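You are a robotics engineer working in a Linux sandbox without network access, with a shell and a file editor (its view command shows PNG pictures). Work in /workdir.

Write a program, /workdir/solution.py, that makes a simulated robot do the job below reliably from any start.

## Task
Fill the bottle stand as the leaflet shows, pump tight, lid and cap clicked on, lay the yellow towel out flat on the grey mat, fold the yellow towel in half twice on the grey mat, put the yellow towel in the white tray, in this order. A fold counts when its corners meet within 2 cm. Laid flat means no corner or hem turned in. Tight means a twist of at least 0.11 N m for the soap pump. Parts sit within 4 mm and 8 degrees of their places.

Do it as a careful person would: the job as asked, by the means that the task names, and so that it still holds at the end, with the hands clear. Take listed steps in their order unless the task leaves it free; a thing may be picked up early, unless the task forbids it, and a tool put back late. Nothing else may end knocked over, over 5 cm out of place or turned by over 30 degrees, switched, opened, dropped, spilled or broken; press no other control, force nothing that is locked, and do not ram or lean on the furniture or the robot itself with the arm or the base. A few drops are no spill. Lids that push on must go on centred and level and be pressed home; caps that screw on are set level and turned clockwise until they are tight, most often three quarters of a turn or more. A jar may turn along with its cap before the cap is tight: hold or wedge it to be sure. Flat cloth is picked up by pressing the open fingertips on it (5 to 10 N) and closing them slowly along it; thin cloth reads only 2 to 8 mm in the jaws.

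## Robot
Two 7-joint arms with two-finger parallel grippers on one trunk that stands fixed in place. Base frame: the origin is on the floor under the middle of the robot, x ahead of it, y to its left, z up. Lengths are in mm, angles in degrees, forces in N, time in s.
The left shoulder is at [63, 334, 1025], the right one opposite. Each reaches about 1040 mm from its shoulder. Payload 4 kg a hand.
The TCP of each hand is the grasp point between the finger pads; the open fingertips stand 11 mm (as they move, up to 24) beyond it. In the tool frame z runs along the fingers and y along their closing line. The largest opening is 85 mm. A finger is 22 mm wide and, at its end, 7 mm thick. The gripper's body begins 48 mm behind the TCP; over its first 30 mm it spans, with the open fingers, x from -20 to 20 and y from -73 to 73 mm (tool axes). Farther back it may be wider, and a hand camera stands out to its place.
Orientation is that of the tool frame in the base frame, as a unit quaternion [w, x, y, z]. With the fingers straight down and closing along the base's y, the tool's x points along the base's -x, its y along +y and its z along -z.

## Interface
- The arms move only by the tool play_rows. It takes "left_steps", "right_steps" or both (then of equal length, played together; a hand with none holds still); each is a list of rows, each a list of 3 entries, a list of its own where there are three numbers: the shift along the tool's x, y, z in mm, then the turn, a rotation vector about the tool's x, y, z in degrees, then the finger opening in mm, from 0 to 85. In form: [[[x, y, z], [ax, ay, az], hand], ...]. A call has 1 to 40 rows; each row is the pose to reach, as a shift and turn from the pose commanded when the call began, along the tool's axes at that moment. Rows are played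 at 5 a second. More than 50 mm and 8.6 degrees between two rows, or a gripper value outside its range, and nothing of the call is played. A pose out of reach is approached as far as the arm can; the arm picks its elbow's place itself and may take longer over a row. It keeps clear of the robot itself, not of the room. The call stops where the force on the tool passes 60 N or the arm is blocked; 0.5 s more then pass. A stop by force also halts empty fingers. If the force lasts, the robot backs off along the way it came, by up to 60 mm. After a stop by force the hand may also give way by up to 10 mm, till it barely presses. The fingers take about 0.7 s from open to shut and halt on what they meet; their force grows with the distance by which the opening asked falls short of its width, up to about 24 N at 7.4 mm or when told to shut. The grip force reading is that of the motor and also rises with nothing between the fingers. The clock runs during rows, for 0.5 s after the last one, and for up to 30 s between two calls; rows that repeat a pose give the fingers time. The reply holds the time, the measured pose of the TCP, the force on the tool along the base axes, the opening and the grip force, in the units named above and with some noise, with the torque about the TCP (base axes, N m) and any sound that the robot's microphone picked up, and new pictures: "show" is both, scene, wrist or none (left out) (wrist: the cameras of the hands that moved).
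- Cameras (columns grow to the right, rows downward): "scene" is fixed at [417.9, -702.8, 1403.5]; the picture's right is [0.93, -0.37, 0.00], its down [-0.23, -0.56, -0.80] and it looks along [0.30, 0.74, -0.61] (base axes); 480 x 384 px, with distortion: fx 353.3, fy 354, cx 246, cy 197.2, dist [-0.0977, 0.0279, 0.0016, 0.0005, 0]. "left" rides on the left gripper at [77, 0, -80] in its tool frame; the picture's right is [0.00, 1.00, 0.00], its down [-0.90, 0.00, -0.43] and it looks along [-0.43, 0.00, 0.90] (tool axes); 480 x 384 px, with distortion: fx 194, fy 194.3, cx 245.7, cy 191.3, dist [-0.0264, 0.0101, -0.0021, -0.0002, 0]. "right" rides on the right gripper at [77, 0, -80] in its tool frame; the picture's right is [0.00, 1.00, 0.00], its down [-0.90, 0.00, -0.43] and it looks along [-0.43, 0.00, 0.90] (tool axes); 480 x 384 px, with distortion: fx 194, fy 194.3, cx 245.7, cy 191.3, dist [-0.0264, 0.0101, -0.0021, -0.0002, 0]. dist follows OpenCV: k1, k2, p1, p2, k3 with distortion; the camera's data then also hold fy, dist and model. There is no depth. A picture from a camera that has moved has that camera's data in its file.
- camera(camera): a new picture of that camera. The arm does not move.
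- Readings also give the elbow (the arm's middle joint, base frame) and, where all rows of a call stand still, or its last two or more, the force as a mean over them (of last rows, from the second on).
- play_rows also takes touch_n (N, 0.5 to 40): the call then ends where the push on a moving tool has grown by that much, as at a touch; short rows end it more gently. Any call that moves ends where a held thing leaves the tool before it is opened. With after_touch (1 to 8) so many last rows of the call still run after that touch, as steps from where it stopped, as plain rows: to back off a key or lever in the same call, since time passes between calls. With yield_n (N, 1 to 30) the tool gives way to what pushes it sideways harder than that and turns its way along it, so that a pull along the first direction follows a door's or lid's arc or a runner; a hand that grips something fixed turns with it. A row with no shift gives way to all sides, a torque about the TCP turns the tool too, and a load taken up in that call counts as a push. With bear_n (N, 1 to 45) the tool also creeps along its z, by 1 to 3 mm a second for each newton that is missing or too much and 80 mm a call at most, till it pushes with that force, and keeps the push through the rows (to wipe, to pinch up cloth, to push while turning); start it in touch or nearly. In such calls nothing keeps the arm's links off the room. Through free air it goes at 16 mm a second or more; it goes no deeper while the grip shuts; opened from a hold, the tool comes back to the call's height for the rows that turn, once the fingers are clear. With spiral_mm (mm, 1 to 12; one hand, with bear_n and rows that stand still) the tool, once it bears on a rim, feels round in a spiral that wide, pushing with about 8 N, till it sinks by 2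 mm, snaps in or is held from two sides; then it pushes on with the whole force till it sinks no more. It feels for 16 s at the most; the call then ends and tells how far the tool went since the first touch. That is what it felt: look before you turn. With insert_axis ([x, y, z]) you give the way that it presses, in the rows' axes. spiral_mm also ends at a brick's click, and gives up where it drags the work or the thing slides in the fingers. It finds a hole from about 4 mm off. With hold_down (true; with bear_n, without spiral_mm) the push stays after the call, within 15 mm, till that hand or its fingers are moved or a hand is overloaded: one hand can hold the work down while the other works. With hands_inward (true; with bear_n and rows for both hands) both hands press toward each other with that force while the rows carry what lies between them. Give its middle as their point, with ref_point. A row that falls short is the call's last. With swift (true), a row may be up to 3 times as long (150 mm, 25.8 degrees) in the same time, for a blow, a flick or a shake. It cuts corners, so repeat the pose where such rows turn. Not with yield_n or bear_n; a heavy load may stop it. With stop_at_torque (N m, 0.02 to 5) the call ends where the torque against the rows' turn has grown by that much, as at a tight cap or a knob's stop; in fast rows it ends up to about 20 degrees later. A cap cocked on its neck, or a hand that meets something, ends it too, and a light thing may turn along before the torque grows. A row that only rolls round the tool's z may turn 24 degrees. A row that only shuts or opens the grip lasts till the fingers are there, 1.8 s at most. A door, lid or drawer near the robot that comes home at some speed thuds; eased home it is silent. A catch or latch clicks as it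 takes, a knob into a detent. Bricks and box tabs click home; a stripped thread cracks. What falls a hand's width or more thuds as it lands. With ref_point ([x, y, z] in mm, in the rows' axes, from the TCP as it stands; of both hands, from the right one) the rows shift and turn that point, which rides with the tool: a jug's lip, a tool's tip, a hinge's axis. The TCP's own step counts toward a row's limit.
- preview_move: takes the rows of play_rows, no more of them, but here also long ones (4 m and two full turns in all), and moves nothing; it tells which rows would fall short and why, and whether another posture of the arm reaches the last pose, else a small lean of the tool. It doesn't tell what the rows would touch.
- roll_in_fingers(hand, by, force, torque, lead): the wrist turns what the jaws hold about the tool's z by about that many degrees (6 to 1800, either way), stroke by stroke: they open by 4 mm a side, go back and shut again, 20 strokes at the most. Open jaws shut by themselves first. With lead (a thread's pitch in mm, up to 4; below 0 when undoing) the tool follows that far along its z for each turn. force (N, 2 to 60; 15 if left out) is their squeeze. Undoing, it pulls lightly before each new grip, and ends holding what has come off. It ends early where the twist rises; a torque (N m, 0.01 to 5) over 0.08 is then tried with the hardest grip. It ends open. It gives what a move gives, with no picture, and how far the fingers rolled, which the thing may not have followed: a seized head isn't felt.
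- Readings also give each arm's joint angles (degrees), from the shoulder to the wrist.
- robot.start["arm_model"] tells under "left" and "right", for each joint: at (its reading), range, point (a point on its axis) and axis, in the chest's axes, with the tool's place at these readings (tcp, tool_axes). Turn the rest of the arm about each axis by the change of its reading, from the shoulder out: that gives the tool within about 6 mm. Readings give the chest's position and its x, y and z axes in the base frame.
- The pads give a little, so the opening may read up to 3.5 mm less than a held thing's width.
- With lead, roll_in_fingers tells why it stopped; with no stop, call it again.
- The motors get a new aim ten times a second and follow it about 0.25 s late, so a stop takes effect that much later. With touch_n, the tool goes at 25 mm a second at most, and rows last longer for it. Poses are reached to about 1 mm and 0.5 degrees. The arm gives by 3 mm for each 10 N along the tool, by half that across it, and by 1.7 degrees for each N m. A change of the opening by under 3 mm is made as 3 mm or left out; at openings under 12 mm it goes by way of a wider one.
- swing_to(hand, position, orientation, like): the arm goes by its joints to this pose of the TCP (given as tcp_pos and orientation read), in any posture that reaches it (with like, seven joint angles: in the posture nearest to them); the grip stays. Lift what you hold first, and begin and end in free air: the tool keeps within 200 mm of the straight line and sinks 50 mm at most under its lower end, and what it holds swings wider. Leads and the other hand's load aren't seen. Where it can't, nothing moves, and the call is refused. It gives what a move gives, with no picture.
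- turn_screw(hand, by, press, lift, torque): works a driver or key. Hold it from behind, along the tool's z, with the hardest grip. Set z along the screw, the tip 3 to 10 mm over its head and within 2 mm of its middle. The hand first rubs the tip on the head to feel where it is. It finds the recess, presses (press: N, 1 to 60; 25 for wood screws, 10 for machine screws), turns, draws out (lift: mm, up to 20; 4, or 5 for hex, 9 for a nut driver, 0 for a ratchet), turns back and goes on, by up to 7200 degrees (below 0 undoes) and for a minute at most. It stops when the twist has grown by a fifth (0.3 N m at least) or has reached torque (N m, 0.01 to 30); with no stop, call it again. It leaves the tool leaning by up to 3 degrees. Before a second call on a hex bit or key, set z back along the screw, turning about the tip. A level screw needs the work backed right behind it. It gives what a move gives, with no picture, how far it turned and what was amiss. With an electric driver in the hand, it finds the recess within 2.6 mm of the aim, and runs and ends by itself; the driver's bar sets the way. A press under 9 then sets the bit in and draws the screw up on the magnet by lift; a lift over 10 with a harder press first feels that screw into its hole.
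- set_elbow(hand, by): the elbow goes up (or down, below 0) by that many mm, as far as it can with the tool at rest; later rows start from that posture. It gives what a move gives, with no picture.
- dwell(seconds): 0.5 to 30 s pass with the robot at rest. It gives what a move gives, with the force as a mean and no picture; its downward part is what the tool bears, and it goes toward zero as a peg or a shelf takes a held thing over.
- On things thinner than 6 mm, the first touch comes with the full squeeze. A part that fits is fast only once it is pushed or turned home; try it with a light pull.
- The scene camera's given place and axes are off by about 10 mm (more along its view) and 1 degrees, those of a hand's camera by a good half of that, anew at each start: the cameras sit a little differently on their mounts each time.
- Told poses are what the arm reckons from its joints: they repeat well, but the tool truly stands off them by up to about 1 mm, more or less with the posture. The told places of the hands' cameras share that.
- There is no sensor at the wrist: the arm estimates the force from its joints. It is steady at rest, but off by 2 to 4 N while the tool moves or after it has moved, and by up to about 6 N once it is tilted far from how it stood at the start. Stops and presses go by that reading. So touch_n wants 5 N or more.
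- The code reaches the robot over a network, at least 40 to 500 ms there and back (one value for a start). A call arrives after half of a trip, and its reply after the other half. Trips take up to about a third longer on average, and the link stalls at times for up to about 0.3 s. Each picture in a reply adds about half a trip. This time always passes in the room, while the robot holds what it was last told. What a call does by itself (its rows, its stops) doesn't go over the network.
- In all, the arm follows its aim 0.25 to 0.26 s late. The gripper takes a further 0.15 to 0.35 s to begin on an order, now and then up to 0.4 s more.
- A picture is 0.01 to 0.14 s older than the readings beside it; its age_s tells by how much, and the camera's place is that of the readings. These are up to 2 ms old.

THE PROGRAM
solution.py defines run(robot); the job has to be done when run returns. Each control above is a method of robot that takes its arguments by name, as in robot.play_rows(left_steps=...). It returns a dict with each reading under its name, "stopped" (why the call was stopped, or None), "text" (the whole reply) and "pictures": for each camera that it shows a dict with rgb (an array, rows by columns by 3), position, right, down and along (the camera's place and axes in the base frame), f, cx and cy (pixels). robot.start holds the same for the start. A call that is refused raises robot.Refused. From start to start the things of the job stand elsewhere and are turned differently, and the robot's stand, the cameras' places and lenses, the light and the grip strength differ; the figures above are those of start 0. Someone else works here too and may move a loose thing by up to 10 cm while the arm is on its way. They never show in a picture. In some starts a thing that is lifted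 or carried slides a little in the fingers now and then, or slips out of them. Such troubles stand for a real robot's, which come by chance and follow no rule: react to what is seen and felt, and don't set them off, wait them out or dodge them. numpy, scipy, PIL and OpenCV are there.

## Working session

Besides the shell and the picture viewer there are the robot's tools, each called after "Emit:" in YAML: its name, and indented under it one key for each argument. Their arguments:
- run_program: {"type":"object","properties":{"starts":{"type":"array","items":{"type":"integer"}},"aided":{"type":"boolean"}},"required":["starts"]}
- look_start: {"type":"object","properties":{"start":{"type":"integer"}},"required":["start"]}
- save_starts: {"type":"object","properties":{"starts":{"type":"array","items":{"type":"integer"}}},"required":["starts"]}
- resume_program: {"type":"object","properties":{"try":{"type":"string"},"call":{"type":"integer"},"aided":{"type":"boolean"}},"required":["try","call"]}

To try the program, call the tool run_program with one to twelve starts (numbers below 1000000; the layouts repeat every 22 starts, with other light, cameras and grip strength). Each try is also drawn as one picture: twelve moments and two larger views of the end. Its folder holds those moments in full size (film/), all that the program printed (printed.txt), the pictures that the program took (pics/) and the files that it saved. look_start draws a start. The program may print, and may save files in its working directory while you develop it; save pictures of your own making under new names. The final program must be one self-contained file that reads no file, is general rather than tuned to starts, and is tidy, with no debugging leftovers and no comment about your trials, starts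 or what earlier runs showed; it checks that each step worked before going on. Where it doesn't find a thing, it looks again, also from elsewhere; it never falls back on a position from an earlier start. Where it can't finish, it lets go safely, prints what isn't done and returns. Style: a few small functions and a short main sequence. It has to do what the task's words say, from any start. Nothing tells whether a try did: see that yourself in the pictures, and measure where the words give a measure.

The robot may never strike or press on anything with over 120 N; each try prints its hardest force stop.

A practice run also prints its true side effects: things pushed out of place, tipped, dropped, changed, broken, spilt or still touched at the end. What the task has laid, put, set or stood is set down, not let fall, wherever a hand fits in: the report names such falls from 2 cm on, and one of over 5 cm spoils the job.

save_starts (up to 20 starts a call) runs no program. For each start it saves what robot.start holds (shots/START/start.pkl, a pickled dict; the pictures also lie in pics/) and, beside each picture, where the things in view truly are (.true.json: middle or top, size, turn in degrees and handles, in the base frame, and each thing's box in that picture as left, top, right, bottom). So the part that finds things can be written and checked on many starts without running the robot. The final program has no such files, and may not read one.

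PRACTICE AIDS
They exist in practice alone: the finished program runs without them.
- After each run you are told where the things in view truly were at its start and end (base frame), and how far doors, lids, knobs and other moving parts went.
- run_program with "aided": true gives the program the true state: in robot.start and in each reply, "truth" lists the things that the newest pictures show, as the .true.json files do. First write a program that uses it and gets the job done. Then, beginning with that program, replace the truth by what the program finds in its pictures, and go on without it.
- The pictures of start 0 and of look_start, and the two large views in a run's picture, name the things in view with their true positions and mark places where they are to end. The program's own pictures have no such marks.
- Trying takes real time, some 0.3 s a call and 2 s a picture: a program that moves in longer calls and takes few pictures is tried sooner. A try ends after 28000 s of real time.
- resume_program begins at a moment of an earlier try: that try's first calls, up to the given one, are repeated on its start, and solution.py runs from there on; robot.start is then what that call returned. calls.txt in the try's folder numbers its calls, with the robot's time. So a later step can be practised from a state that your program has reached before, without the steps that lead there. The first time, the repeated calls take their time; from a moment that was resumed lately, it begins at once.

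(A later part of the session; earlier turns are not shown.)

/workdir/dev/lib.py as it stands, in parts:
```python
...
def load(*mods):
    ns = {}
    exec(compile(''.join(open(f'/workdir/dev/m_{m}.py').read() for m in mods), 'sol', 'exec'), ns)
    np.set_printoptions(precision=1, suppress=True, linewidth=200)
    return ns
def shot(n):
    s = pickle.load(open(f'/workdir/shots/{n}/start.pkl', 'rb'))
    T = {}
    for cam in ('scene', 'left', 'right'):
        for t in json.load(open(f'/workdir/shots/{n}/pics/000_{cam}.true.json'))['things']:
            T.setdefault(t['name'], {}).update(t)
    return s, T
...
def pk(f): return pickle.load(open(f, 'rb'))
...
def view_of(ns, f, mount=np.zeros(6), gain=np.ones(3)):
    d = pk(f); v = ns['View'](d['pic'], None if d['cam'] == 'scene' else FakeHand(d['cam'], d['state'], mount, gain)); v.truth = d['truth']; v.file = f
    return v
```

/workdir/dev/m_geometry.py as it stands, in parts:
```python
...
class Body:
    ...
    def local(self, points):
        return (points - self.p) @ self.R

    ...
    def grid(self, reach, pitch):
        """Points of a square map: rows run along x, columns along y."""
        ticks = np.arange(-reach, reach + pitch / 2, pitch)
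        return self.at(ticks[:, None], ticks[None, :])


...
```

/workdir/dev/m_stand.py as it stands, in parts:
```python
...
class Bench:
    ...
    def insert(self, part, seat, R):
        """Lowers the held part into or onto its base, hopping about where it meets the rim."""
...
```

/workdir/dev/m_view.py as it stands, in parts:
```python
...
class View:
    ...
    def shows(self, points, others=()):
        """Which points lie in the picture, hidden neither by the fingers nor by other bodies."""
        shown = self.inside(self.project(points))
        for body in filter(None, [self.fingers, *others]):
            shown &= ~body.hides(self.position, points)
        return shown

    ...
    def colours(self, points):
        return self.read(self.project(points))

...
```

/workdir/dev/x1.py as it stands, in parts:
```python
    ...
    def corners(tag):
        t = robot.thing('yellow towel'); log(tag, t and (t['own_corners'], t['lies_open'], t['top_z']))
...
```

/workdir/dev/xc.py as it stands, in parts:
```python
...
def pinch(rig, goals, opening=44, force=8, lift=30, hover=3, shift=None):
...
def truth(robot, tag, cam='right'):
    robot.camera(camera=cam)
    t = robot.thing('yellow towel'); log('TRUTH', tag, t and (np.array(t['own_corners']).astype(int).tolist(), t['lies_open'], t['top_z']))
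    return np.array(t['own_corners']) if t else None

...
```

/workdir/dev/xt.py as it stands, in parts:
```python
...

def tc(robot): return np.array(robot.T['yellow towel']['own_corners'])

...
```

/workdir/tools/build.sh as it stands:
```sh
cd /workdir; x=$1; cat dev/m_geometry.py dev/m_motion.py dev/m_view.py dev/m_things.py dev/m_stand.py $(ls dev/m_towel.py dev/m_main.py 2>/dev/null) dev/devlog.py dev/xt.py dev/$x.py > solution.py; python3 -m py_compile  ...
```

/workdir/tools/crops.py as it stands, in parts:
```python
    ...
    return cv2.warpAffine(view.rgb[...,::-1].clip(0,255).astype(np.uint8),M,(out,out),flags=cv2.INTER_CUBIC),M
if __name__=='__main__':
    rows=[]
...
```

View /tmp/a.png

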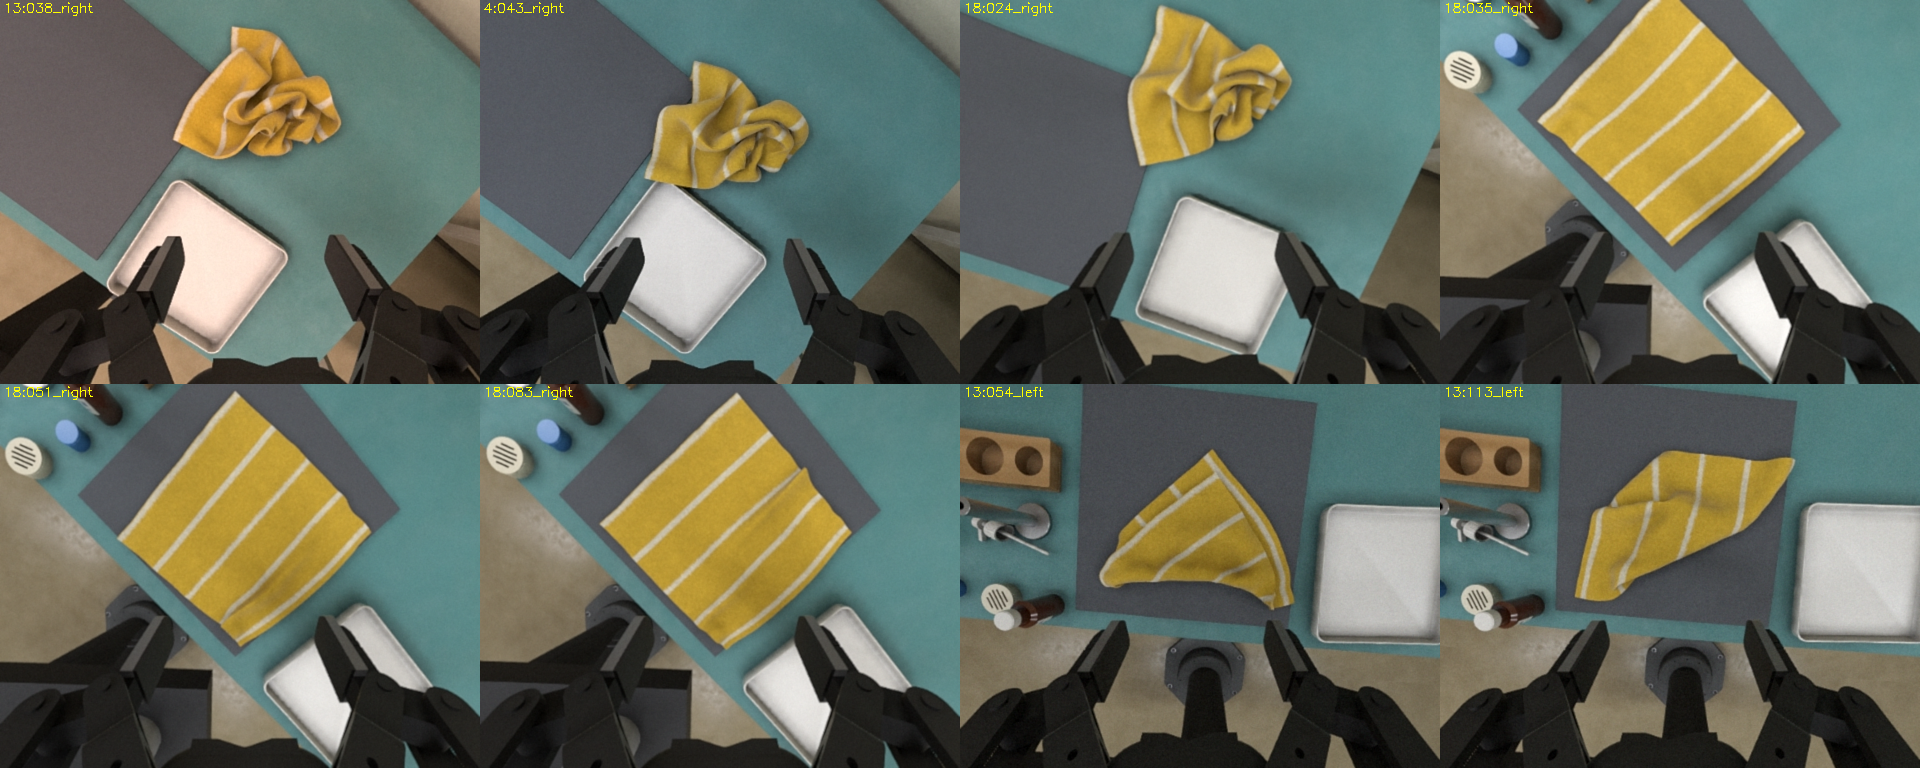

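```bash
cd /workdir; cat > tools/ortho.py <<'E'
import sys, glob, cv2, numpy as np
sys.path.insert(0, '/workdir/dev')
from lib import *
ns = load('geometry', 'motion', 'view', 'things', 'stand', 'towel'); ns['log'] = lambda *a: None
def V(f):
    d = pk(f); return view_of(ns, f, d['mount'], d['gain'])
def pair(run, n):
    fs = sorted(glob.glob(f'/workdir/runs/{run}/v/*.pkl')); i = next(k for k, f in enumerate(fs) if int(f.split('/')[-1][:3]) == n)
    return [V(f) for f in fs[i - 1:i + 1]]
def towel(v): return next((t for t in v.truth or [] if t['name'] == 'yellow towel'), None)
def ortho(run, n, size=250, pitch=1.25, z=747, text=''):
    vs = pair(run, n); t = towel(vs[1]) or towel(vs[0]); st = int(run.split('start')[1]) % 22
    az = -45 if st in (18, 21) else 0
    cl = ns['Cloth'](vs, ns['frame']((700, 0, z), az))
    c = cl.middle if cl.area > 3000 else np.array(t['centre'])
    F = ns['frame']((c[0], c[1], z), az); g = F.grid(size, pitch)[::-1, ::-1]
    v = max(vs, key=lambda v: v.shows(g[::20, ::20].reshape(-1, 3)).sum())
    im = np.clip(v.colours(g), 0, 255).astype(np.uint8)[..., ::-1].copy()
    P = lambda p: tuple(int(x) for x in ((size - F.local(np.array(p, float))[[1, 0]]) / pitch))
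    if t:
        for k, p in enumerate(t['own_corners']): cv2.circle(im, P(p), 3, (0, 0, 255), -1); cv2.putText(im, str(k), P(p), 0, 0.5, (0, 0, 255), 1)
    for k in cl.corners[:5]:
        if k.score > 0: cv2.circle(im, P(k.p), 6, (255, 100, 0), 1); cv2.putText(im, f'{k.score:.1f}', P(k.p - k.inward * 22 + F.R @ (-5, 12, 0)), 0, 0.4, (255, 255, 255), 1)
    cv2.putText(im, f"{run.split('start')[1]}:{n} o={t and t['lies_open']} a={cl.area / 292 / 312:.2f} {text}", (3, 12), 0, 0.45, (0, 255, 255), 1)
    return im
def sheet(ims, cols, out):
    while len(ims) % cols: ims.append(np.zeros_like(ims[0]))
    cv2.imwrite(out, np.vstack([np.hstack(ims[r:r + cols]) for r in range(0, len(ims), cols)]))
if __name__ == '__main__':
    out, cols, size, pitch, run = sys.argv[1], int(sys.argv[2]), float(sys.argv[3]), float(sys.argv[4]), sys.argv[5]
    sheet([ortho(f'{run}_start{a.split(":")[0]}', int(a.split(':')[1]), size, pitch) for a in sys.argv[6:]], cols, out)
E
grep -E "^SEEN" runs/019_start13/log.txt runs/019_start18/log.txt runs/019_start4/log.txt | awk '{print $1,$2,$3}' | sed 's/runs.019_start//; s/.log.txt:SEEN /:/' | tr '\n' ' '
python3 tools/ortho.py /tmp/a.png 4 220 1.1 019 18:35 18:51 18:67 18:99 13:113 4:65 4:79 13:147
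python3 - <<'E'
import sys; sys.path.insert(0,'/workdir/dev')
from lib import *
for n in range(22):
    s,T=shot(n); t=T['yellow towel']; m=np.array(T['grey mat'].get('centre') or T['grey mat'].get('top')); c=np.array(t['own_corners'])
    a=np.radians(T['grey mat']['yaw']+90); R=np.array([[np.cos(a),-np.sin(a)],[np.sin(a),np.cos(a)]])
    tr=T.get('white tray',{}); tc=np.array(tr.get('centre') or tr.get('top') or m)
    print(n, ((c[:,:2]-m[:2])@R).round().astype(int).tolist(), (c[:,2]-744).round().astype(int).tolist(), t['lies_open'], ((tc-m)[:2]@R).round(), tr.get('yaw'))
print(t)
E
```

```text
13:38 0.37 13:54 0.49 13:69 0.53 13:79 0.52 13:89 0.54 13:101 0.55 13:113 0.51 13:125 0.52 13:135 0.53 13:147 0.53 13:157 0.54 13:167 0.57 13:183 0.99 13:199 0.87 13:215 0.88 13:230 0.95 13:248 0.91 13:264 0.96 13:280 0.52 13:290 0.52 13:302 0.52 13:312 0.52 18:24 0.41 18:35 0.95 18:51 0.95 18:67 0.99 18:83 0.95 18:99 0.99 18:115 0.99 18:131 0.99 18:147 0.98 18:163 0.98 18:179 0.94 18:195 0.96 18:211 0.97 18:227 0.99 18:243 0.97 18:258 0.99 18:274 0.99 18:289 0.97 18:301 0.56 18:313 0.5 18:325 0.51 18:337 0.54 18:349 0.53 18:361 0.53 4:43 0.35 4:53 0.36 4:65 0.66 4:79 0.4 4:89 0.41 4:101 0.36 4:111 0.37 4:123 0.28 4:138 0.31 4:148 0.34 4:160 0.47 4:174 0.51 4:189 0.52 4:201 0.51 4:213 0.52 4:225 0.52 4:239 0.4 4:251 0.48 4:266 0.49 4:282 0.51 4:297 0.53 4:312 0.51 4:327 0.52 4:339 0.44 0 [[183, -279], [233, -351], [246, -140], [58, -186]] [-1, -1, -1, 4] 0.39 [ -83. -370.] -87.0
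1 [[186, -297], [226, -380], [285, -153], [62, -206]] [-1, 0, -1, 0] 0.36 [ -89. -337.] -90.0
2 [[134, -307], [181, -379], [187, -172], [25, -217]] [-1, -1, 4, 30] 0.35 [ -70. -335.] -90.0
3 [[191, -307], [228, -388], [293, -178], [76, -208]] [-1, 0, -1, 0] 0.4 [ -78. -358.] -94.0
4 [[134, -307], [181, -379], [187, -172], [21, -217]] [-1, -1, 4, 27] 0.35 [ -74. -346.] -90.0
5 [[197, -333], [224, -426], [353, -244], [132, -210]] [-1, -1, 0, 0] 0.39 [ -89. -325.] -91.0
6 [[191, -316], [258, -395], [286, -167], [115, -218]] [-1, -1, -1, -1] 0.33 [ -83. -346.] -95.0
7 [[195, -285], [230, -368], [290, -153], [78, -193]] [-1, -1, 0, 2] 0.36 [ -75. -374.] -88.0
8 [[194, -308], [270, -378], [263, -141], [93, -258]] [-1, -1, 0, -1] 0.35 [ -78. -373.] -88.0
9 [[175, -289], [243, -368], [255, -133], [85, -191]] [-1, -1, 0, 3] 0.37 [ -74. -383.] -92.0
10 [[169, -313], [211, -389], [281, -175], [70, -185]] [-1, -1, 1, 5] 0.37 [ -70. -335.] -90.0
11 [[134, -307], [182, -379], [187, -172], [22, -217]] [-1, -1, 4, 29] 0.35 [ -75. -342.] -88.0
12 [[134, -307], [181, -379], [187, -172], [22, -217]] [-1, -1, 4, 29] 0.35 [ -78. -335.] -86.0
13 [[180, -280], [213, -365], [265, -142], [68, -174]] [-1, 1, 1, 3] 0.37 [ -81. -339.] -87.0
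14 [[179, -316], [264, -375], [263, -140], [89, -269]] [-1, -1, 1, -1] 0.34 [ -79. -351.] -89.0
15 [[157, -270], [205, -338], [309, -135], [99, -172]] [-1, -1, 2, 3] 0.36 [ -70. -335.] -90.0
16 [[163, -336], [212, -410], [244, -182], [34, -236]] [-1, 0, 1, 0] 0.36 [ -90. -368.] -89.0
17 [[165, -318], [234, -398], [266, -166], [74, -257]] [-1, -1, 1, -1] 0.35 [ -79. -371.] -93.0
18 [[175, -281], [218, -355], [272, -139], [61, -181]] [-1, -1, -1, 5] 0.41 [ -78. -370.] -138.0
19 [[204, -284], [232, -368], [293, -155], [78, -195]] [-1, 0, -1, 1] 0.4 [ -89. -328.] -87.0
20 [[175, -288], [217, -369], [252, -143], [56, -180]] [-1, 0, -1, 5] 0.37 [ -75. -324.] -89.0
21 [[169, -329], [218, -403], [342, -224], [125, -200]] [-1, -1, 1, -1] 0.36 [ -76. -351.] -137.0
{'name': 'yellow towel', 'centre': [436.0, -889.0, 759.0], 'corners': [[582.0, -913.0, 745.0], [446.0, -743.0, 743.0], [347.0, -892.0, 761.0], [383.0, -991.0, 756.0]], 'top_z': 804.0, 'own_corners': [[386.0, -865.0, 743.0], [368.0, -952.0, 743.0], [582.0, -913.0, 745.0], [446.0, -743.0, 743.0]], 'lies_open': 0.36, 'box': [-2, 99, 117, 208]}
```

View /tmp/a.png

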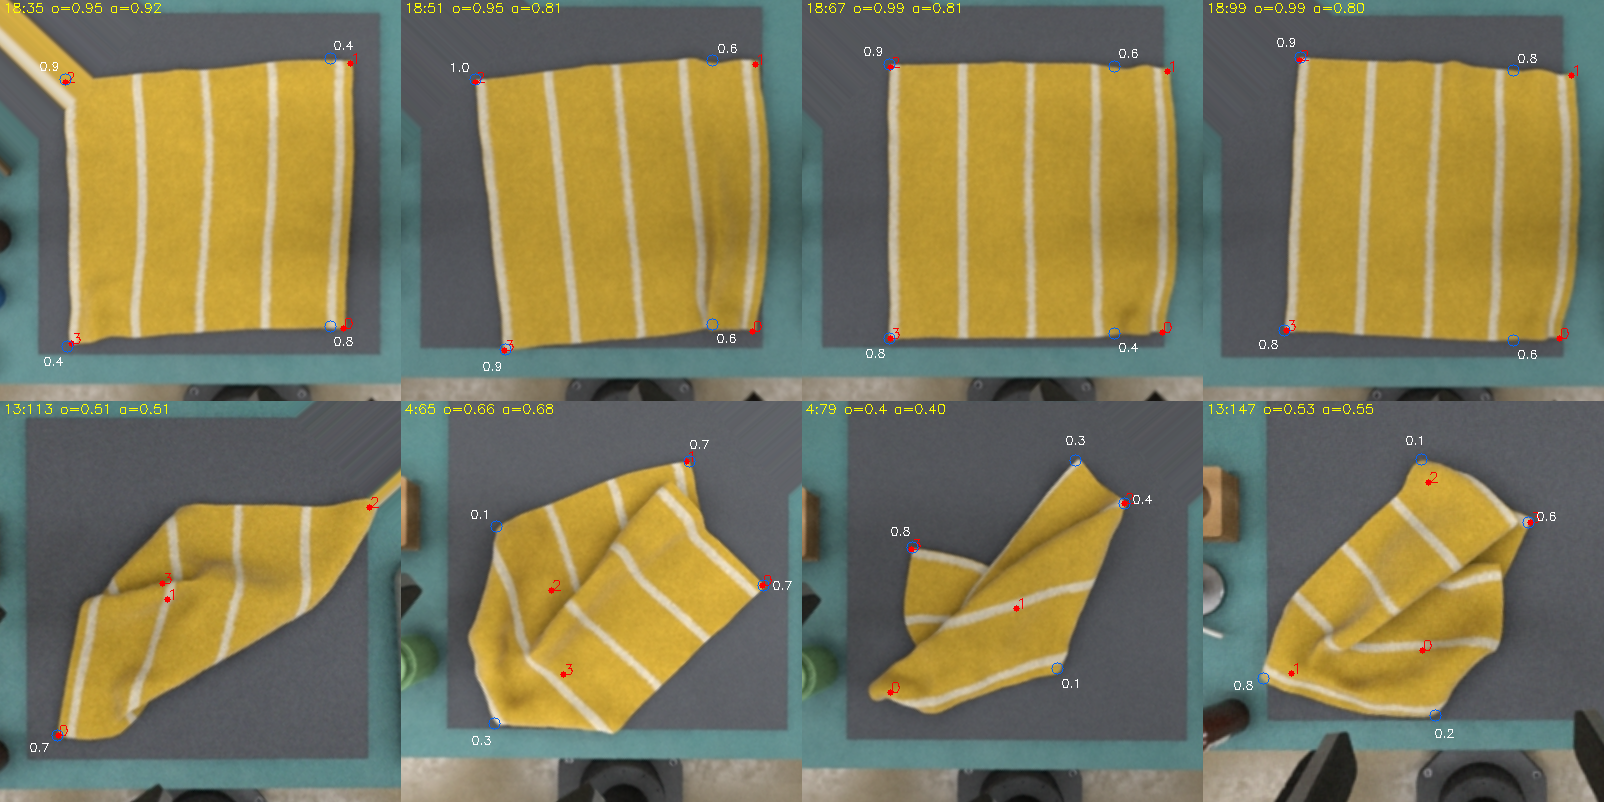

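```bash
cd /workdir; grep -l "left the tool" runs/*/log.txt | while read f; do echo $f $(grep -c "left the tool" $f); done; grep -h "left the tool" runs/0{09,10,11,12,19}*/log.txt | cut -c1-330 | head -8; grep -h HELD runs/019*/log.txt | tr '\n' ' ' | sed 's/HELD//g; s/[{}]//g; s/.left.://g; s/.right.://g' | cut -c1-700; ls runs/019_start13; cat runs/019_start18/printed.txt | head -5; grep -n -B3 -A3 "HELD {'left': 0.0" runs/019_start13/log.txt | cut -c1-420
```

```text
runs/007_start19/log.txt 1
runs/008_start1/log.txt 1
runs/008_start19/log.txt 1
runs/008_start7/log.txt 1
runs/009_start1/log.txt 2
runs/009_start17/log.txt 1
runs/009_start8/log.txt 1
runs/009_start9/log.txt 1
runs/010_start15/log.txt 1
runs/010_start9/log.txt 1
runs/011_start10/log.txt 1
runs/011_start3/log.txt 1
runs/011_start54/log.txt 1
runs/015_start18/log.txt 3
runs/016_start18/log.txt 2
runs/018_start2/log.txt 2
runs/018_start5/log.txt 2
runs/019_start4/log.txt 2
#17 t=51.4 rt=155 play_rows {} | l n=3 p=[812.5, 135.2, 799.0] w=0.8 gf=0.1 F=[-1.2, -1.2, -0.2] Tz=0.17 q=[10, 62, -7, 56, 2, 37, 9] STOP stopped in row 3 (left hand): the held thing left the tool; the commanded pose is now the measured one stopped in row 3 (left hand): the held thing left the tool; the commanded pose is now th
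#58 t=132.8 rt=513 play_rows {} | r n=6 p=[596.9, -30.1, 798.3] w=0.0 gf=34.8 F=[0.9, 1.1, -1.8] Tz=0.07 q=[35, 47, 10, 87, -15, 33, 13] STOP stopped in row 6 (right hand): the held thing left the tool; the commanded pose is now the measured one stopped in row 6 (right hand): the held thing left the tool; the commanded pose is n
#78 t=173.8 rt=785 play_rows {} | r n=3 p=[919.2, 115.2, 794.2] w=4.0 gf=1.5 F=[-0.6, 0.4, -1.1] Tz=-0.03 q=[20, 92, -34, 7, 0, 34, 42] STOP stopped in row 3 (right hand): the held thing left the tool; the commanded pose is now the measured one stopped in row 3 (right hand): the held thing left the tool; the commanded pose is no
#6 t=29.5 rt=63 play_rows {} | r n=3 p=[853.0, -176.7, 807.8] w=0.8 gf=0.0 F=[-2.1, -1.7, -0.9] Tz=0.04 q=[8, 70, -5, 32, 0, 58, 13] STOP stopped in row 3 (right hand): the held thing left the tool; the commanded pose is now the measured one stopped in row 3 (right hand): the held thing left the tool; the commanded pose is now t
#16 t=44.6 rt=129 play_rows {'bear_n': 12, 'insert_axis': [-0.42, -0.0, 0.91]} | l n=17 p=[777.1, 114.1, 772.3] w=50.3 gf=0.5 F=[-0.5, -1.4, 1.4] Tz=0.08 q=[30, 64, 16, 58, 6, 40, -50] STOP stopped in row 7 (left hand): the held thing left the tool; the commanded pose is now the measured one stopped in row 7 (left hand): the hel
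#44 t=121.4 rt=465 play_rows {} | l n=1 p=[811.1, 216.7, 776.0] w=0.0 gf=25.0 F=[1.1, -0.2, -0.2] Tz=-0.07 q=[-1, 65, -21, 54, 23, 44, -4] | r n=1 p=[802.6, -34.2, 780.5] w=0.0 gf=25.2 F=[-1.3, 0.1, 0.3] Tz=0.0 q=[28, 70, 21, 40, -20, 52, 0] STOP stopped in row 1 (right hand): the held thing left the tool; the commanded pose is 
#66 t=164.6 rt=535 play_rows {} | r n=2 p=[760.5, 299.6, 805.0] w=0.0 gf=20.0 F=[-1.8, -1.7, 1.6] Tz=-0.24 q=[33, 82, -8, 28, -44, 28, 65] STOP stopped in row 2 (right hand): the held thing left the tool; the commanded pose is now the measured one stopped in row 2 (right hand): the held thing left the tool; the commanded pose is
#7 t=28.1 rt=66 play_rows {} | r n=17 p=[728.9, -16.1, 855.1] w=0.0 gf=0.5 F=[0.0, 0.0, -0.8] Tz=0.02 q=[25, 53, -2, 63, 3, 41, -5] STOP stopped in row 6 (right hand): the held thing left the tool; the commanded pose is now the measured one stopped in row 6 (right hand): the held thing left the tool; the commanded pose is now th
  0.0,  5.9   4.3   5.1   5.7   4.9   4.9,  4.3   4.3,  4.1   5.1,  0.0   5.1,  5.7   5.9,  4.1   2.7,  4.3   3.6   3.1,  5.5   3.1,  5.5   3.6,  5.5   3.6,  4.0   4.0,  4.0   3.6,  3.6   3.6,  3.6   4.0,  3.6   5.2,  4.0   4.8,  5.2   3.6,  4.3   4.0,  6.0   6.0,  5.2   4.3,  3.6   4.3   3.6   3.6   4.3   4.3   4.3   4.0,  4.8   6.0   4.8   7.1   5.5   3.7   4.8   3.9   6.0   4.4   3.7   4.4   4.8,  4.4   4.4 
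calls.txt
film
film.png
log.txt
pics
printed.txt
solution.py
v
53-#46 t=111.1 rt=210 play_rows {} | l n=3 p=[810.2, -100.3, 781.7] w=3.2 gf=21.8 F=[1.0, 0.4, 2.0] Tz=-0.28 q=[32, 78, 12, 23, -14, 52, 4] | r n=3 p=[948.0, -258.6, 778.6] w=5.7 gf=16.4 F=[2.0, 1.6, 1.5] Tz=0.03 q=[3, 80, -8, 21, 9, 46, -2]
54-PINCH {'left': 3.2, 'right': 5.7}
55-#47 t=118.8 rt=254 play_rows {} | l n=35 p=[581.0, 208.4, 777.9] w=0.0 gf=12.6 F=[-2.7, 0.8, 7.9] Tz=0.11 q=[15, 48, 3, 87, -4, 45, 63] | r n=35 p=[581.0, -53.7, 780.3] w=5.9 gf=17.3 F=[0.5, 2.8, 7.3] Tz=0.14 q=[27, 53, -1, 74, 1, 53, -66]
56:HELD {'left': 0.0, 'right': 5.9}
57-#48 t=122.6 rt=276 play_rows {} | l n=5 p=[580.8, 208.2, 775.5] w=44.3 gf=0.2 F=[2.4, 0.6, 2.1] Tz=-0.07 q=[15, 48, 3, 88, -4, 45, 63] | r n=5 p=[580.7, -53.2, 782.1] w=43.5 gf=0.0 F=[2.1, 1.3, -0.1] Tz=0.1 q=[27, 53, -1, 73, 1, 54, -66]
58-#49 t=124.3 rt=283 play_rows {} | l n=5 p=[581.0, 208.5, 855.4] w=44.3 gf=0.0 F=[2.0, 0.2, -0.2] Tz=-0.14 q=[15, 41, 3, 84, -3, 55, 62] | r n=5 p=[580.8, -56.0, 855.9] w=43.5 gf=0.0 F=[2.3, 1.7, -0.6] Tz=0.21 q=[27, 47, -1, 70, 1, 62, -66]
59-#50 t=127.3 rt=287 play_rows {'swift': True} | r n=10 p=[447.5, -440.6, 1033.3] w=85.3 gf=0.0 F=[1.5, 1.1, 0.5] Tz=0.11 q=[-13, 7, 4, 102, -1, 61, 2]
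```

```bash
cd /workdir; sed -i "s/cl = ns\['Cloth'\](vs, ns\['frame'\]((700, 0, z), az))/cl = ns['Cloth'](vs, ns['frame']((499, -513, z) if az else (715, 0, z), az))/" tools/ortho.py; python3 tools/ortho.py /tmp/a.png 4 220 1.1 019 13:167 13:183 13:199 13:215 13:230 13:248 13:264 13:280; grep -E "^(SEEN|PLAN|PINCH|F1|TROUBLE|TRIAL)" runs/019_start13/log.txt | sed -n '36,75p' | grep -v SEEN | cut -c1-170
```

```text
PLAN lay 1.49 0.5 [('left', [609.0, 301.0]), ('right', [822.0, 72.0])] [[827.0, 202.0, 776.0], [828.0, -61.0, 776.0]]
PINCH {'left': 5.9, 'right': 5.9}
PLAN lay 1.79 0.53 [('left', [571.0, 233.0]), ('right', [584.0, -84.0])] [[580.0, 207.0, 775.0], [581.0, -57.0, 775.0]]
PINCH {'left': 4.3, 'right': 4.1}
PLAN lay 1.87 0.54 [('left', [548.0, 230.0]), ('right', [535.0, -75.0])] [[580.0, 207.0, 775.0], [581.0, -57.0, 775.0]]
PINCH {'left': 5.1, 'right': 4.1}
PLAN lay 1.66 0.36 [('left', [535.0, -67.0]), ('right', [800.0, -87.0])] [[570.0, 197.0, 775.0], [571.0, -47.0, 775.0]]
PINCH {'left': 4.3, 'right': 7.6}
PLAN lay 1.8 0.46 [('left', [533.0, 224.0]), ('right', [534.0, -79.0])] [[580.0, 207.0, 775.0], [581.0, -57.0, 775.0]]
PINCH {'left': 4.9, 'right': 4.9}
PLAN lay 1.81 0.54 [('left', [543.0, 228.0]), ('right', [533.0, -79.0])] [[580.0, 207.0, 775.0], [581.0, -57.0, 775.0]]
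PINCH {'left': 5.9, 'right': 4.1}
PLAN fold1 0.64 -0.03 [92, 88]
PINCH {'left': 2.7, 'right': 4.3}
F1 {"n": 280, "K": {"twist": 0, "d1": 30, "slow": 0, "retreat": 0, "open1": 24, "end1": 8, "d2": 34, "lean2": 14, "s3": 22, "tray": 0}, "err": [[1.0, -10.0], [29.0, -13.0
PLAN fold2 0.53 -86.49 [('left', 4)]
PINCH {'left': 2.7}
TROUBLE the fingers missed a layer of the towel
PLAN fold2 0.46 93.49 [('right', 1)]
PINCH {'right': 3.2}
TROUBLE the fingers missed a layer of the towel
PLAN fold2 0.53 -85.95 [('left', 4)]
PINCH {'left': 2.7}
TROUBLE the fingers missed a layer of the towel
```

View /tmp/a.png

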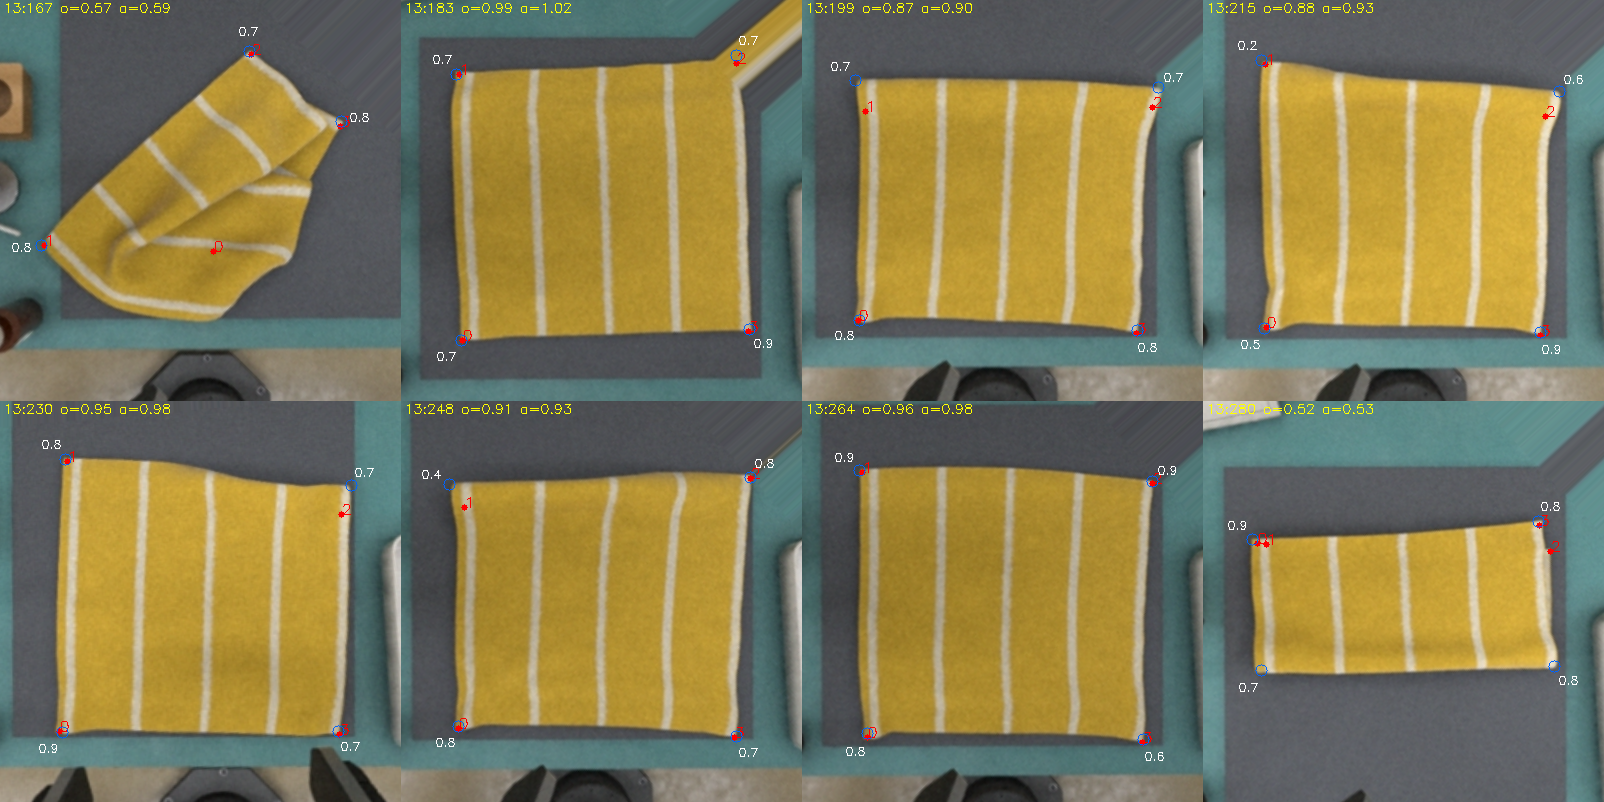

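```bash
cd /workdir
sed -n 1,77p dev/xc.py | cut -c1-240; grep -h -E "^(F1|F2|RES|FOLD)" runs/011*/log.txt | cut -c1-230 | head -30
```

```text
FAST = dict(step=80, swing=15, swift=True)
def lean(az, tilt): return turn(-tilt * toward(az + 90))
def pinch_pose(point, A, opening=0):
    """TCP for which the middle of the fingertips is over the point and their lowest edge at its height."""
    return point - A[:, 2] * tip_length(opening) + A[:, 0] * 9 * np.clip(A[2, 0] * 8, -1, 1) + UP * abs(A[2, 1]) * (opening / 2 + 7)

def lean_for(hand, point, az, least=0, want=0.3, base=None):
    best = None
    for tilt in range(least, 60, 2):
        A = aim(az, tilt) if base is None else lean(az, tilt) @ base
        e = min(hand.ease(pinch_pose(point + h * UP, A, 30), A) for h in (0, 40))
        if e >= want: return A
        if best is None or e > best[0]: best = e, A
    log('no ease', hand.name, point, az, best[0])
    return best[1]

def pinch(rig, goals, opening=44, force=8, lift=30, hover=3, shift=None):
    rig.move({h: (pinch_pose(p + 40 * UP, A, opening), A, opening) for h, (p, A) in goals.items()}, **FAST)
    rig.move({h: (pinch_pose(p + hover * UP, A, opening), A, opening) for h, (p, A) in goals.items()}, step=15)
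    for h in goals:
        if shift is None: rows = [(h.p, h.R, w) for w in [opening] * 3 + [0, 0]]
        else: rows = [(h.p + shift[h] * f * opening / 2, h.R, opening * (1 - f)) for f in (0, 0, 0, .2, .4, .6, .8, 1, 1, 1)]
        rig.play({h: rows}, bear_n=force, insert_axis=(-UP @ h.R).tolist())
    if lift: rig.move({h: (h.p + lift * UP, None, None) for h in goals}, step=15)
    log('PINCH', {h.name: float(h.read('width')) for h in goals})
    return all(h.read('width') > 1 for h in goals)

def truth(robot, tag, cam='right'):
    robot.camera(camera=cam)
    t = robot.thing('yellow towel'); log('TRUTH', tag, t and (np.array(t['own_corners']).astype(int).tolist(), t['lies_open'], t['top_z']))
    return np.array(t['own_corners']) if t else None

def carry(rig, ways, **kw):
    """ways: hand -> [(point, R)], linear between way points"""
    tr = {h: [] for h in ways}; prev = {h: (h.p, h.R) for h in ways}
    for i in range(len(next(iter(ways.values())))):
        seg = {h: (pinch_pose(np.array(w[i][0], float), w[i][1]), w[i][1]) for h, w in ways.items()}
        n = int(np.ceil(max(max(norm(seg[h][0] - prev[h][0]) / kw.get('step', 30), norm(turn_of(prev[h][1].T @ seg[h][1])) / 8, 1) for h in ways)))
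        for h in ways:
            rv = turn_of(prev[h][1].T @ seg[h][1])
            tr[h] += [(prev[h][0] + (seg[h][0] - prev[h][0]) * k / n, prev[h][1] @ turn(rv * k / n), h.opening) for k in range(1, n + 1)]
        prev = seg
    return rig.play(tr)

def blend(A, B, f): return A @ turn(turn_of(A.T @ B) * f)

def release(rig, hands, opening=44, back=None):
    rig.move({h: (h.p + UP * abs(h.R[2, 1]) * opening / 2, None, opening) for h in hands})
    rig.play({h: [(h.p + d * (-h.R[:, 2] if back is None else back) + e * UP, h.R, opening) for d, e in ((15, 0), (35, 5), (45, 35), (45, 70))] for h in hands})

def across(hand, point, inward, side=0, want=0.15, sides=(1, -1)):
    """closing along `inward`, fingers pointing inward by `side`, leaning along the edge as little as reach allows"""
    best = None
    for tilt in sorted(range(-56, 57, 2), key=abs):
        for s in sides:
            az = heading(inward) + 90 * s
            A = lean(heading(inward), side) @ aim(az, tilt)
            e = min(hand.ease(pinch_pose(point + h * UP, A, 30), A) for h in (0, 30))
            if best is None or e > best[0]: best = e, A
        if best[0] >= want: return best[1]
    log('no ease', hand.name, point, best[0])
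    return best[1]

def pinch2(rig, goals, opening=44, force=8, lift=15, hover=3):
    """goals: hand -> (point under the inner fingertip's pad edge, inward, R)"""
    def pose(p, inward, A, up):
        y = A[:, 1] * np.sign(A[:, 1] @ inward)
        return p + up * UP - y * opening / 2 - A[:, 2] * tip_length(opening) + A[:, 0] * 9 * np.clip(A[2, 0] * 8, -1, 1), y
    rig.move({h: (pose(p, t, A, 45)[0], A, opening) for h, (p, t, A) in goals.items()}, **FAST)
    rig.move({h: (pose(p, t, A, hover)[0], A, opening) for h, (p, t, A) in goals.items()}, step=15)
    for h, (p, t, A) in goals.items():
        rows = [(h.p + t * f * opening / 2, h.R, opening * (1 - f)) for f in (0, 0, 0, .2, .4, .6, .8, 1, 1, 1)]
        rig.play({h: rows}, bear_n=force, insert_axis=(-UP @ h.R).tolist())
    rig.move({h: (h.p + lift * UP, None, None) for h in goals}, step=15)
    log('PINCH', {h.name: float(h.read('width')) for h in goals})
    return min(h.read('width') for h in goals)
F1 [[266.0, -19.0, -7.0], [90.0, -26.0, 6.0]]
F2MODE 70 54 20
F2 [[-64.0, -22.0, -2.0], [26.0, -56.0, -2.0], [104.0, -58.0, 5.0], [-66.0, 135.0, -2.0]]
F1 [[-14.0, -4.0, 12.0], [-26.0, 5.0, 5.0]]
F2MODE 70 34 45
F2 [[17.0, 0.0, -5.0], [-9.0, 2.0, -6.0], [-8.0, -9.0, -0.0], [-1.0, 6.0, 12.0]]
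F1 [[41.0, -17.0, 18.0], [65.0, -12.0, 14.0]]
F2MODE 45 44 45
F2 [[12.0, 16.0, -1.0], [-16.0, 16.0, -4.0], [-8.0, -16.0, -3.0], [12.0, -16.0, 9.0]]
F1 [[-19.0, -3.0, 12.0], [-14.0, 7.0, 9.0]]
F2MODE 45 44 20
F2 [[-17.0, -47.0, -1.0], [-4.0, -54.0, -7.0], [62.0, 176.0, -7.0], [-40.0, -75.0, 16.0]]
F1 [[19.0, 73.0, 0.0], [106.0, 256.0, 5.0]]
F2MODE 45 34 20
F2 [[-121.0, -170.0, -1.0], [-15.0, 86.0, 4.0], [77.0, 79.0, -1.0], [58.0, 6.0, -1.0]]
F1 [[11.0, -2.0, 15.0], [22.0, 4.0, 10.0]]
F2MODE 70 34 20
F2 [[7.0, 12.0, -4.0], [-14.0, 8.0, -4.0], [-2.0, -4.0, 10.0], [10.0, -16.0, -4.0]]
F1 [[40.0, 0.0, 12.0], [57.0, 7.0, 12.0]]
F2MODE 70 44 45
F2 [[-27.0, -1.0, -16.0], [33.0, -2.0, -2.0], [24.0, -7.0, 0.0], [-29.0, 10.0, 18.0]]
F1 [[14.0, -3.0, 31.0], [3.0, -1.0, 24.0]]
F2MODE 45 54 45
F2 [[14.0, 13.0, 1.0], [0.0, 14.0, -12.0], [-32.0, 3.0, 19.0], [18.0, -30.0, -7.0]]
F1 [[-24.0, -63.0, 2.0], [-124.0, -146.0, -23.0]]
F2MODE 45 54 20
F2 [[-14.0, -55.0, -10.0], [35.0, 55.0, 16.0], [-51.0, 8.0, -4.0], [31.0, -7.0, -2.0]]
F1 [[-10.0, -4.0, 16.0], [-23.0, 7.0, 5.0]]
F2MODE 70 44 20
F2 [[13.0, -38.0, -11.0], [-9.0, -31.0, -10.0], [1.0, -50.0, 31.0], [-6.0, 118.0, -11.0]]
```

```bash
cd /workdir; grep -E "bear_n|^PLAN fold|^PINCH|^F1" runs/019_start13/log.txt | tail -16 | sed -E 's/rt=[0-9]+ play_rows//; s/ q=\[[^]]*\]//g' | cut -c1-420; for f in runs/011_start*/log.txt; do echo $f; grep -A6 F2MODE $f | grep -E "F2MODE|bear_n|PINCH" | sed -E 's/rt=[0-9]+ play_rows//; s/ q=\[[^]]*\]//g; s/.insert_axis.: //' | cut -c1-150; done 2>/dev/null | head -50
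```

```text
#255 t=625.0  {'bear_n': 8, 'insert_axis': [-0.24, -0.0, 0.97]} | r n=5 p=[563.3, -51.7, 772.3] w=4.3 gf=21.9 F=[-0.4, 6.4, 8.0] Tz=0.1
PINCH {'left': 5.9, 'right': 4.1}
PLAN fold1 0.64 -0.03 [92, 88]
#268 t=656.4  {'bear_n': 8, 'insert_axis': [0.0, -0.0, 1.0]} | l n=5 p=[550.8, 211.4, 771.9] w=3.5 gf=22.1 F=[2.2, 0.4, 8.0] Tz=-0.18
#271 t=663.7  {'bear_n': 8, 'insert_axis': [0.0, 0.0, 1.0]} | r n=5 p=[546.4, -59.0, 771.8] w=6.8 gf=14.2 F=[2.7, -0.1, 8.4] Tz=0.09
PINCH {'left': 2.7, 'right': 4.3}
F1 {"n": 280, "K": {"twist": 0, "d1": 30, "slow": 0, "retreat": 0, "open1": 24, "end1": 8, "d2": 34, "lean2": 14, "s3": 22, "tray": 0}, "err": [[1.0, -10.0], [29.0, -13.0]], "moved": [[-11.0, 1.0], [-6.0, -5.0]], "seen": [[-6.0, -172.0], [14.0, 145.0], [-140.0, 155.0], [-148.0, -166.0]], "want": [[6.0, -160.0], [-6.0, 160.0], [-148.0, 156.0], [-140.0, -156.0]], "true": [[-7.0, -157.0], [-15.0, 156.0], [-6.0, -167.0],
PLAN fold2 0.53 -86.49 [('left', 4)]
#283 t=689.4  {'bear_n': 8, 'insert_axis': [-0.0, -0.24, 0.97]} | l n=5 p=[751.7, 235.4, 774.4] w=2.7 gf=21.7 F=[-0.5, -2.0, 6.2] Tz=-0.06
PINCH {'left': 2.7}
PLAN fold2 0.46 93.49 [('right', 1)]
#294 t=709.5  {'bear_n': 8, 'insert_axis': [-0.17, 0.24, 0.96]} | r n=5 p=[775.7, -66.6, 779.3] w=3.5 gf=21.8 F=[-2.8, 1.7, 7.2] Tz=-0.12
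PINCH {'right': 3.2}
PLAN fold2 0.53 -85.95 [('left', 4)]
#305 t=729.9  {'bear_n': 8, 'insert_axis': [0.0, -0.24, 0.97]} | l n=5 p=[750.2, 239.0, 774.0] w=2.7 gf=22.0 F=[0.1, 0.4, 7.9] Tz=-0.19
PINCH {'left': 2.7}
runs/011_start10/log.txt
F2MODE 70 54 20
#50 t=128.2  {'bear_n': 8, [-0.67, -0.0, 0.74]} | r n=10 p=[947.6, -113.9, 767.3] w=4.8 gf=5.5 F=[-2.4, 1.0, 5.6] Tz=0.19 
PINCH {'right': 4.8}
runs/011_start13/log.txt
F2MODE 70 34 45
#35 t=85.7  {'bear_n': 8, [-0.34, -0.0, 0.94]} | r n=10 p=[596.1, 216.5, 775.0] w=8.9 gf=22.0 F=[1.5, 3.5, 7.7] Tz=0.07 
PINCH {'right': 8.1}
runs/011_start20/log.txt
F2MODE 45 44 45
#35 t=90.1  {'bear_n': 8, [-0.37, -0.0, 0.93]} | r n=10 p=[614.3, 201.2, 776.6] w=9.6 gf=33.5 F=[-1.5, -0.7, 10.6] Tz=0.0 
PINCH {'right': 8.5}
runs/011_start25/log.txt
F2MODE 45 44 20
#36 t=85.9  {'bear_n': 8, [-0.14, 0.0, 0.99]} | l n=10 p=[809.7, 195.0, 775.9] w=6.7 gf=24.7 F=[-0.2, 3.9, 8.9] Tz=-0.09 
PINCH {'left': 4.5}
runs/011_start3/log.txt
F2MODE 45 34 20
#53 t=131.6  {'bear_n': 8, [-0.1, 0.13, 0.99]} | r n=10 p=[666.7, 101.8, 865.9] w=0.0 gf=31.7 F=[-0.2, -1.2, -0.3] Tz=0.06  stops so far: 1
PINCH {'right': 0.0}
runs/011_start32/log.txt
F2MODE 70 34 20
#36 t=88.5  {'bear_n': 8, [-0.0, -0.0, 1.0]} | l n=10 p=[768.0, 213.5, 774.9] w=7.6 gf=41.6 F=[0.0, 1.0, 9.8] Tz=0.01 
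PINCH {'left': 7.6}
runs/011_start35/log.txt
F2MODE 70 44 45
#35 t=90.0  {'bear_n': 8, [-0.47, 0.0, 0.88]} | r n=10 p=[645.2, 209.2, 775.0] w=8.8 gf=29.8 F=[-2.7, -0.6, 9.1] Tz=-0.09 
PINCH {'right': 7.6}
runs/011_start42/log.txt
F2MODE 45 54 45
#54 t=131.7  {'bear_n': 8, [-0.03, -0.0, 1.0]} | l n=10 p=[771.2, 198.6, 775.2] w=11.2 gf=16.9 F=[-0.3, 2.8, 8.8] Tz=0.0 
PINCH {'left': 10.0}
runs/011_start47/log.txt
F2MODE 45 54 20
#54 t=134.8  {'bear_n': 8, [0.0, 0.0, 1.0]} | l n=10 p=[727.8, 155.1, 774.0] w=8.4 gf=35.0 F=[0.7, 0.9, 7.9] Tz=-0.04 
PINCH {'left': 8.4}
runs/011_start54/log.txt
F2MODE 70 44 20
#39 t=102.3  {'bear_n': 8, [-0.28, -0.0, 0.96]} | r n=10 p=[587.9, 196.2, 776.1] w=6.3 gf=13.5 F=[-0.3, 1.6, 7.4] Tz=0.06 
PINCH {'right': 5.0}
runs/011_start57/log.txt
runs/011_start64/log.txt
```

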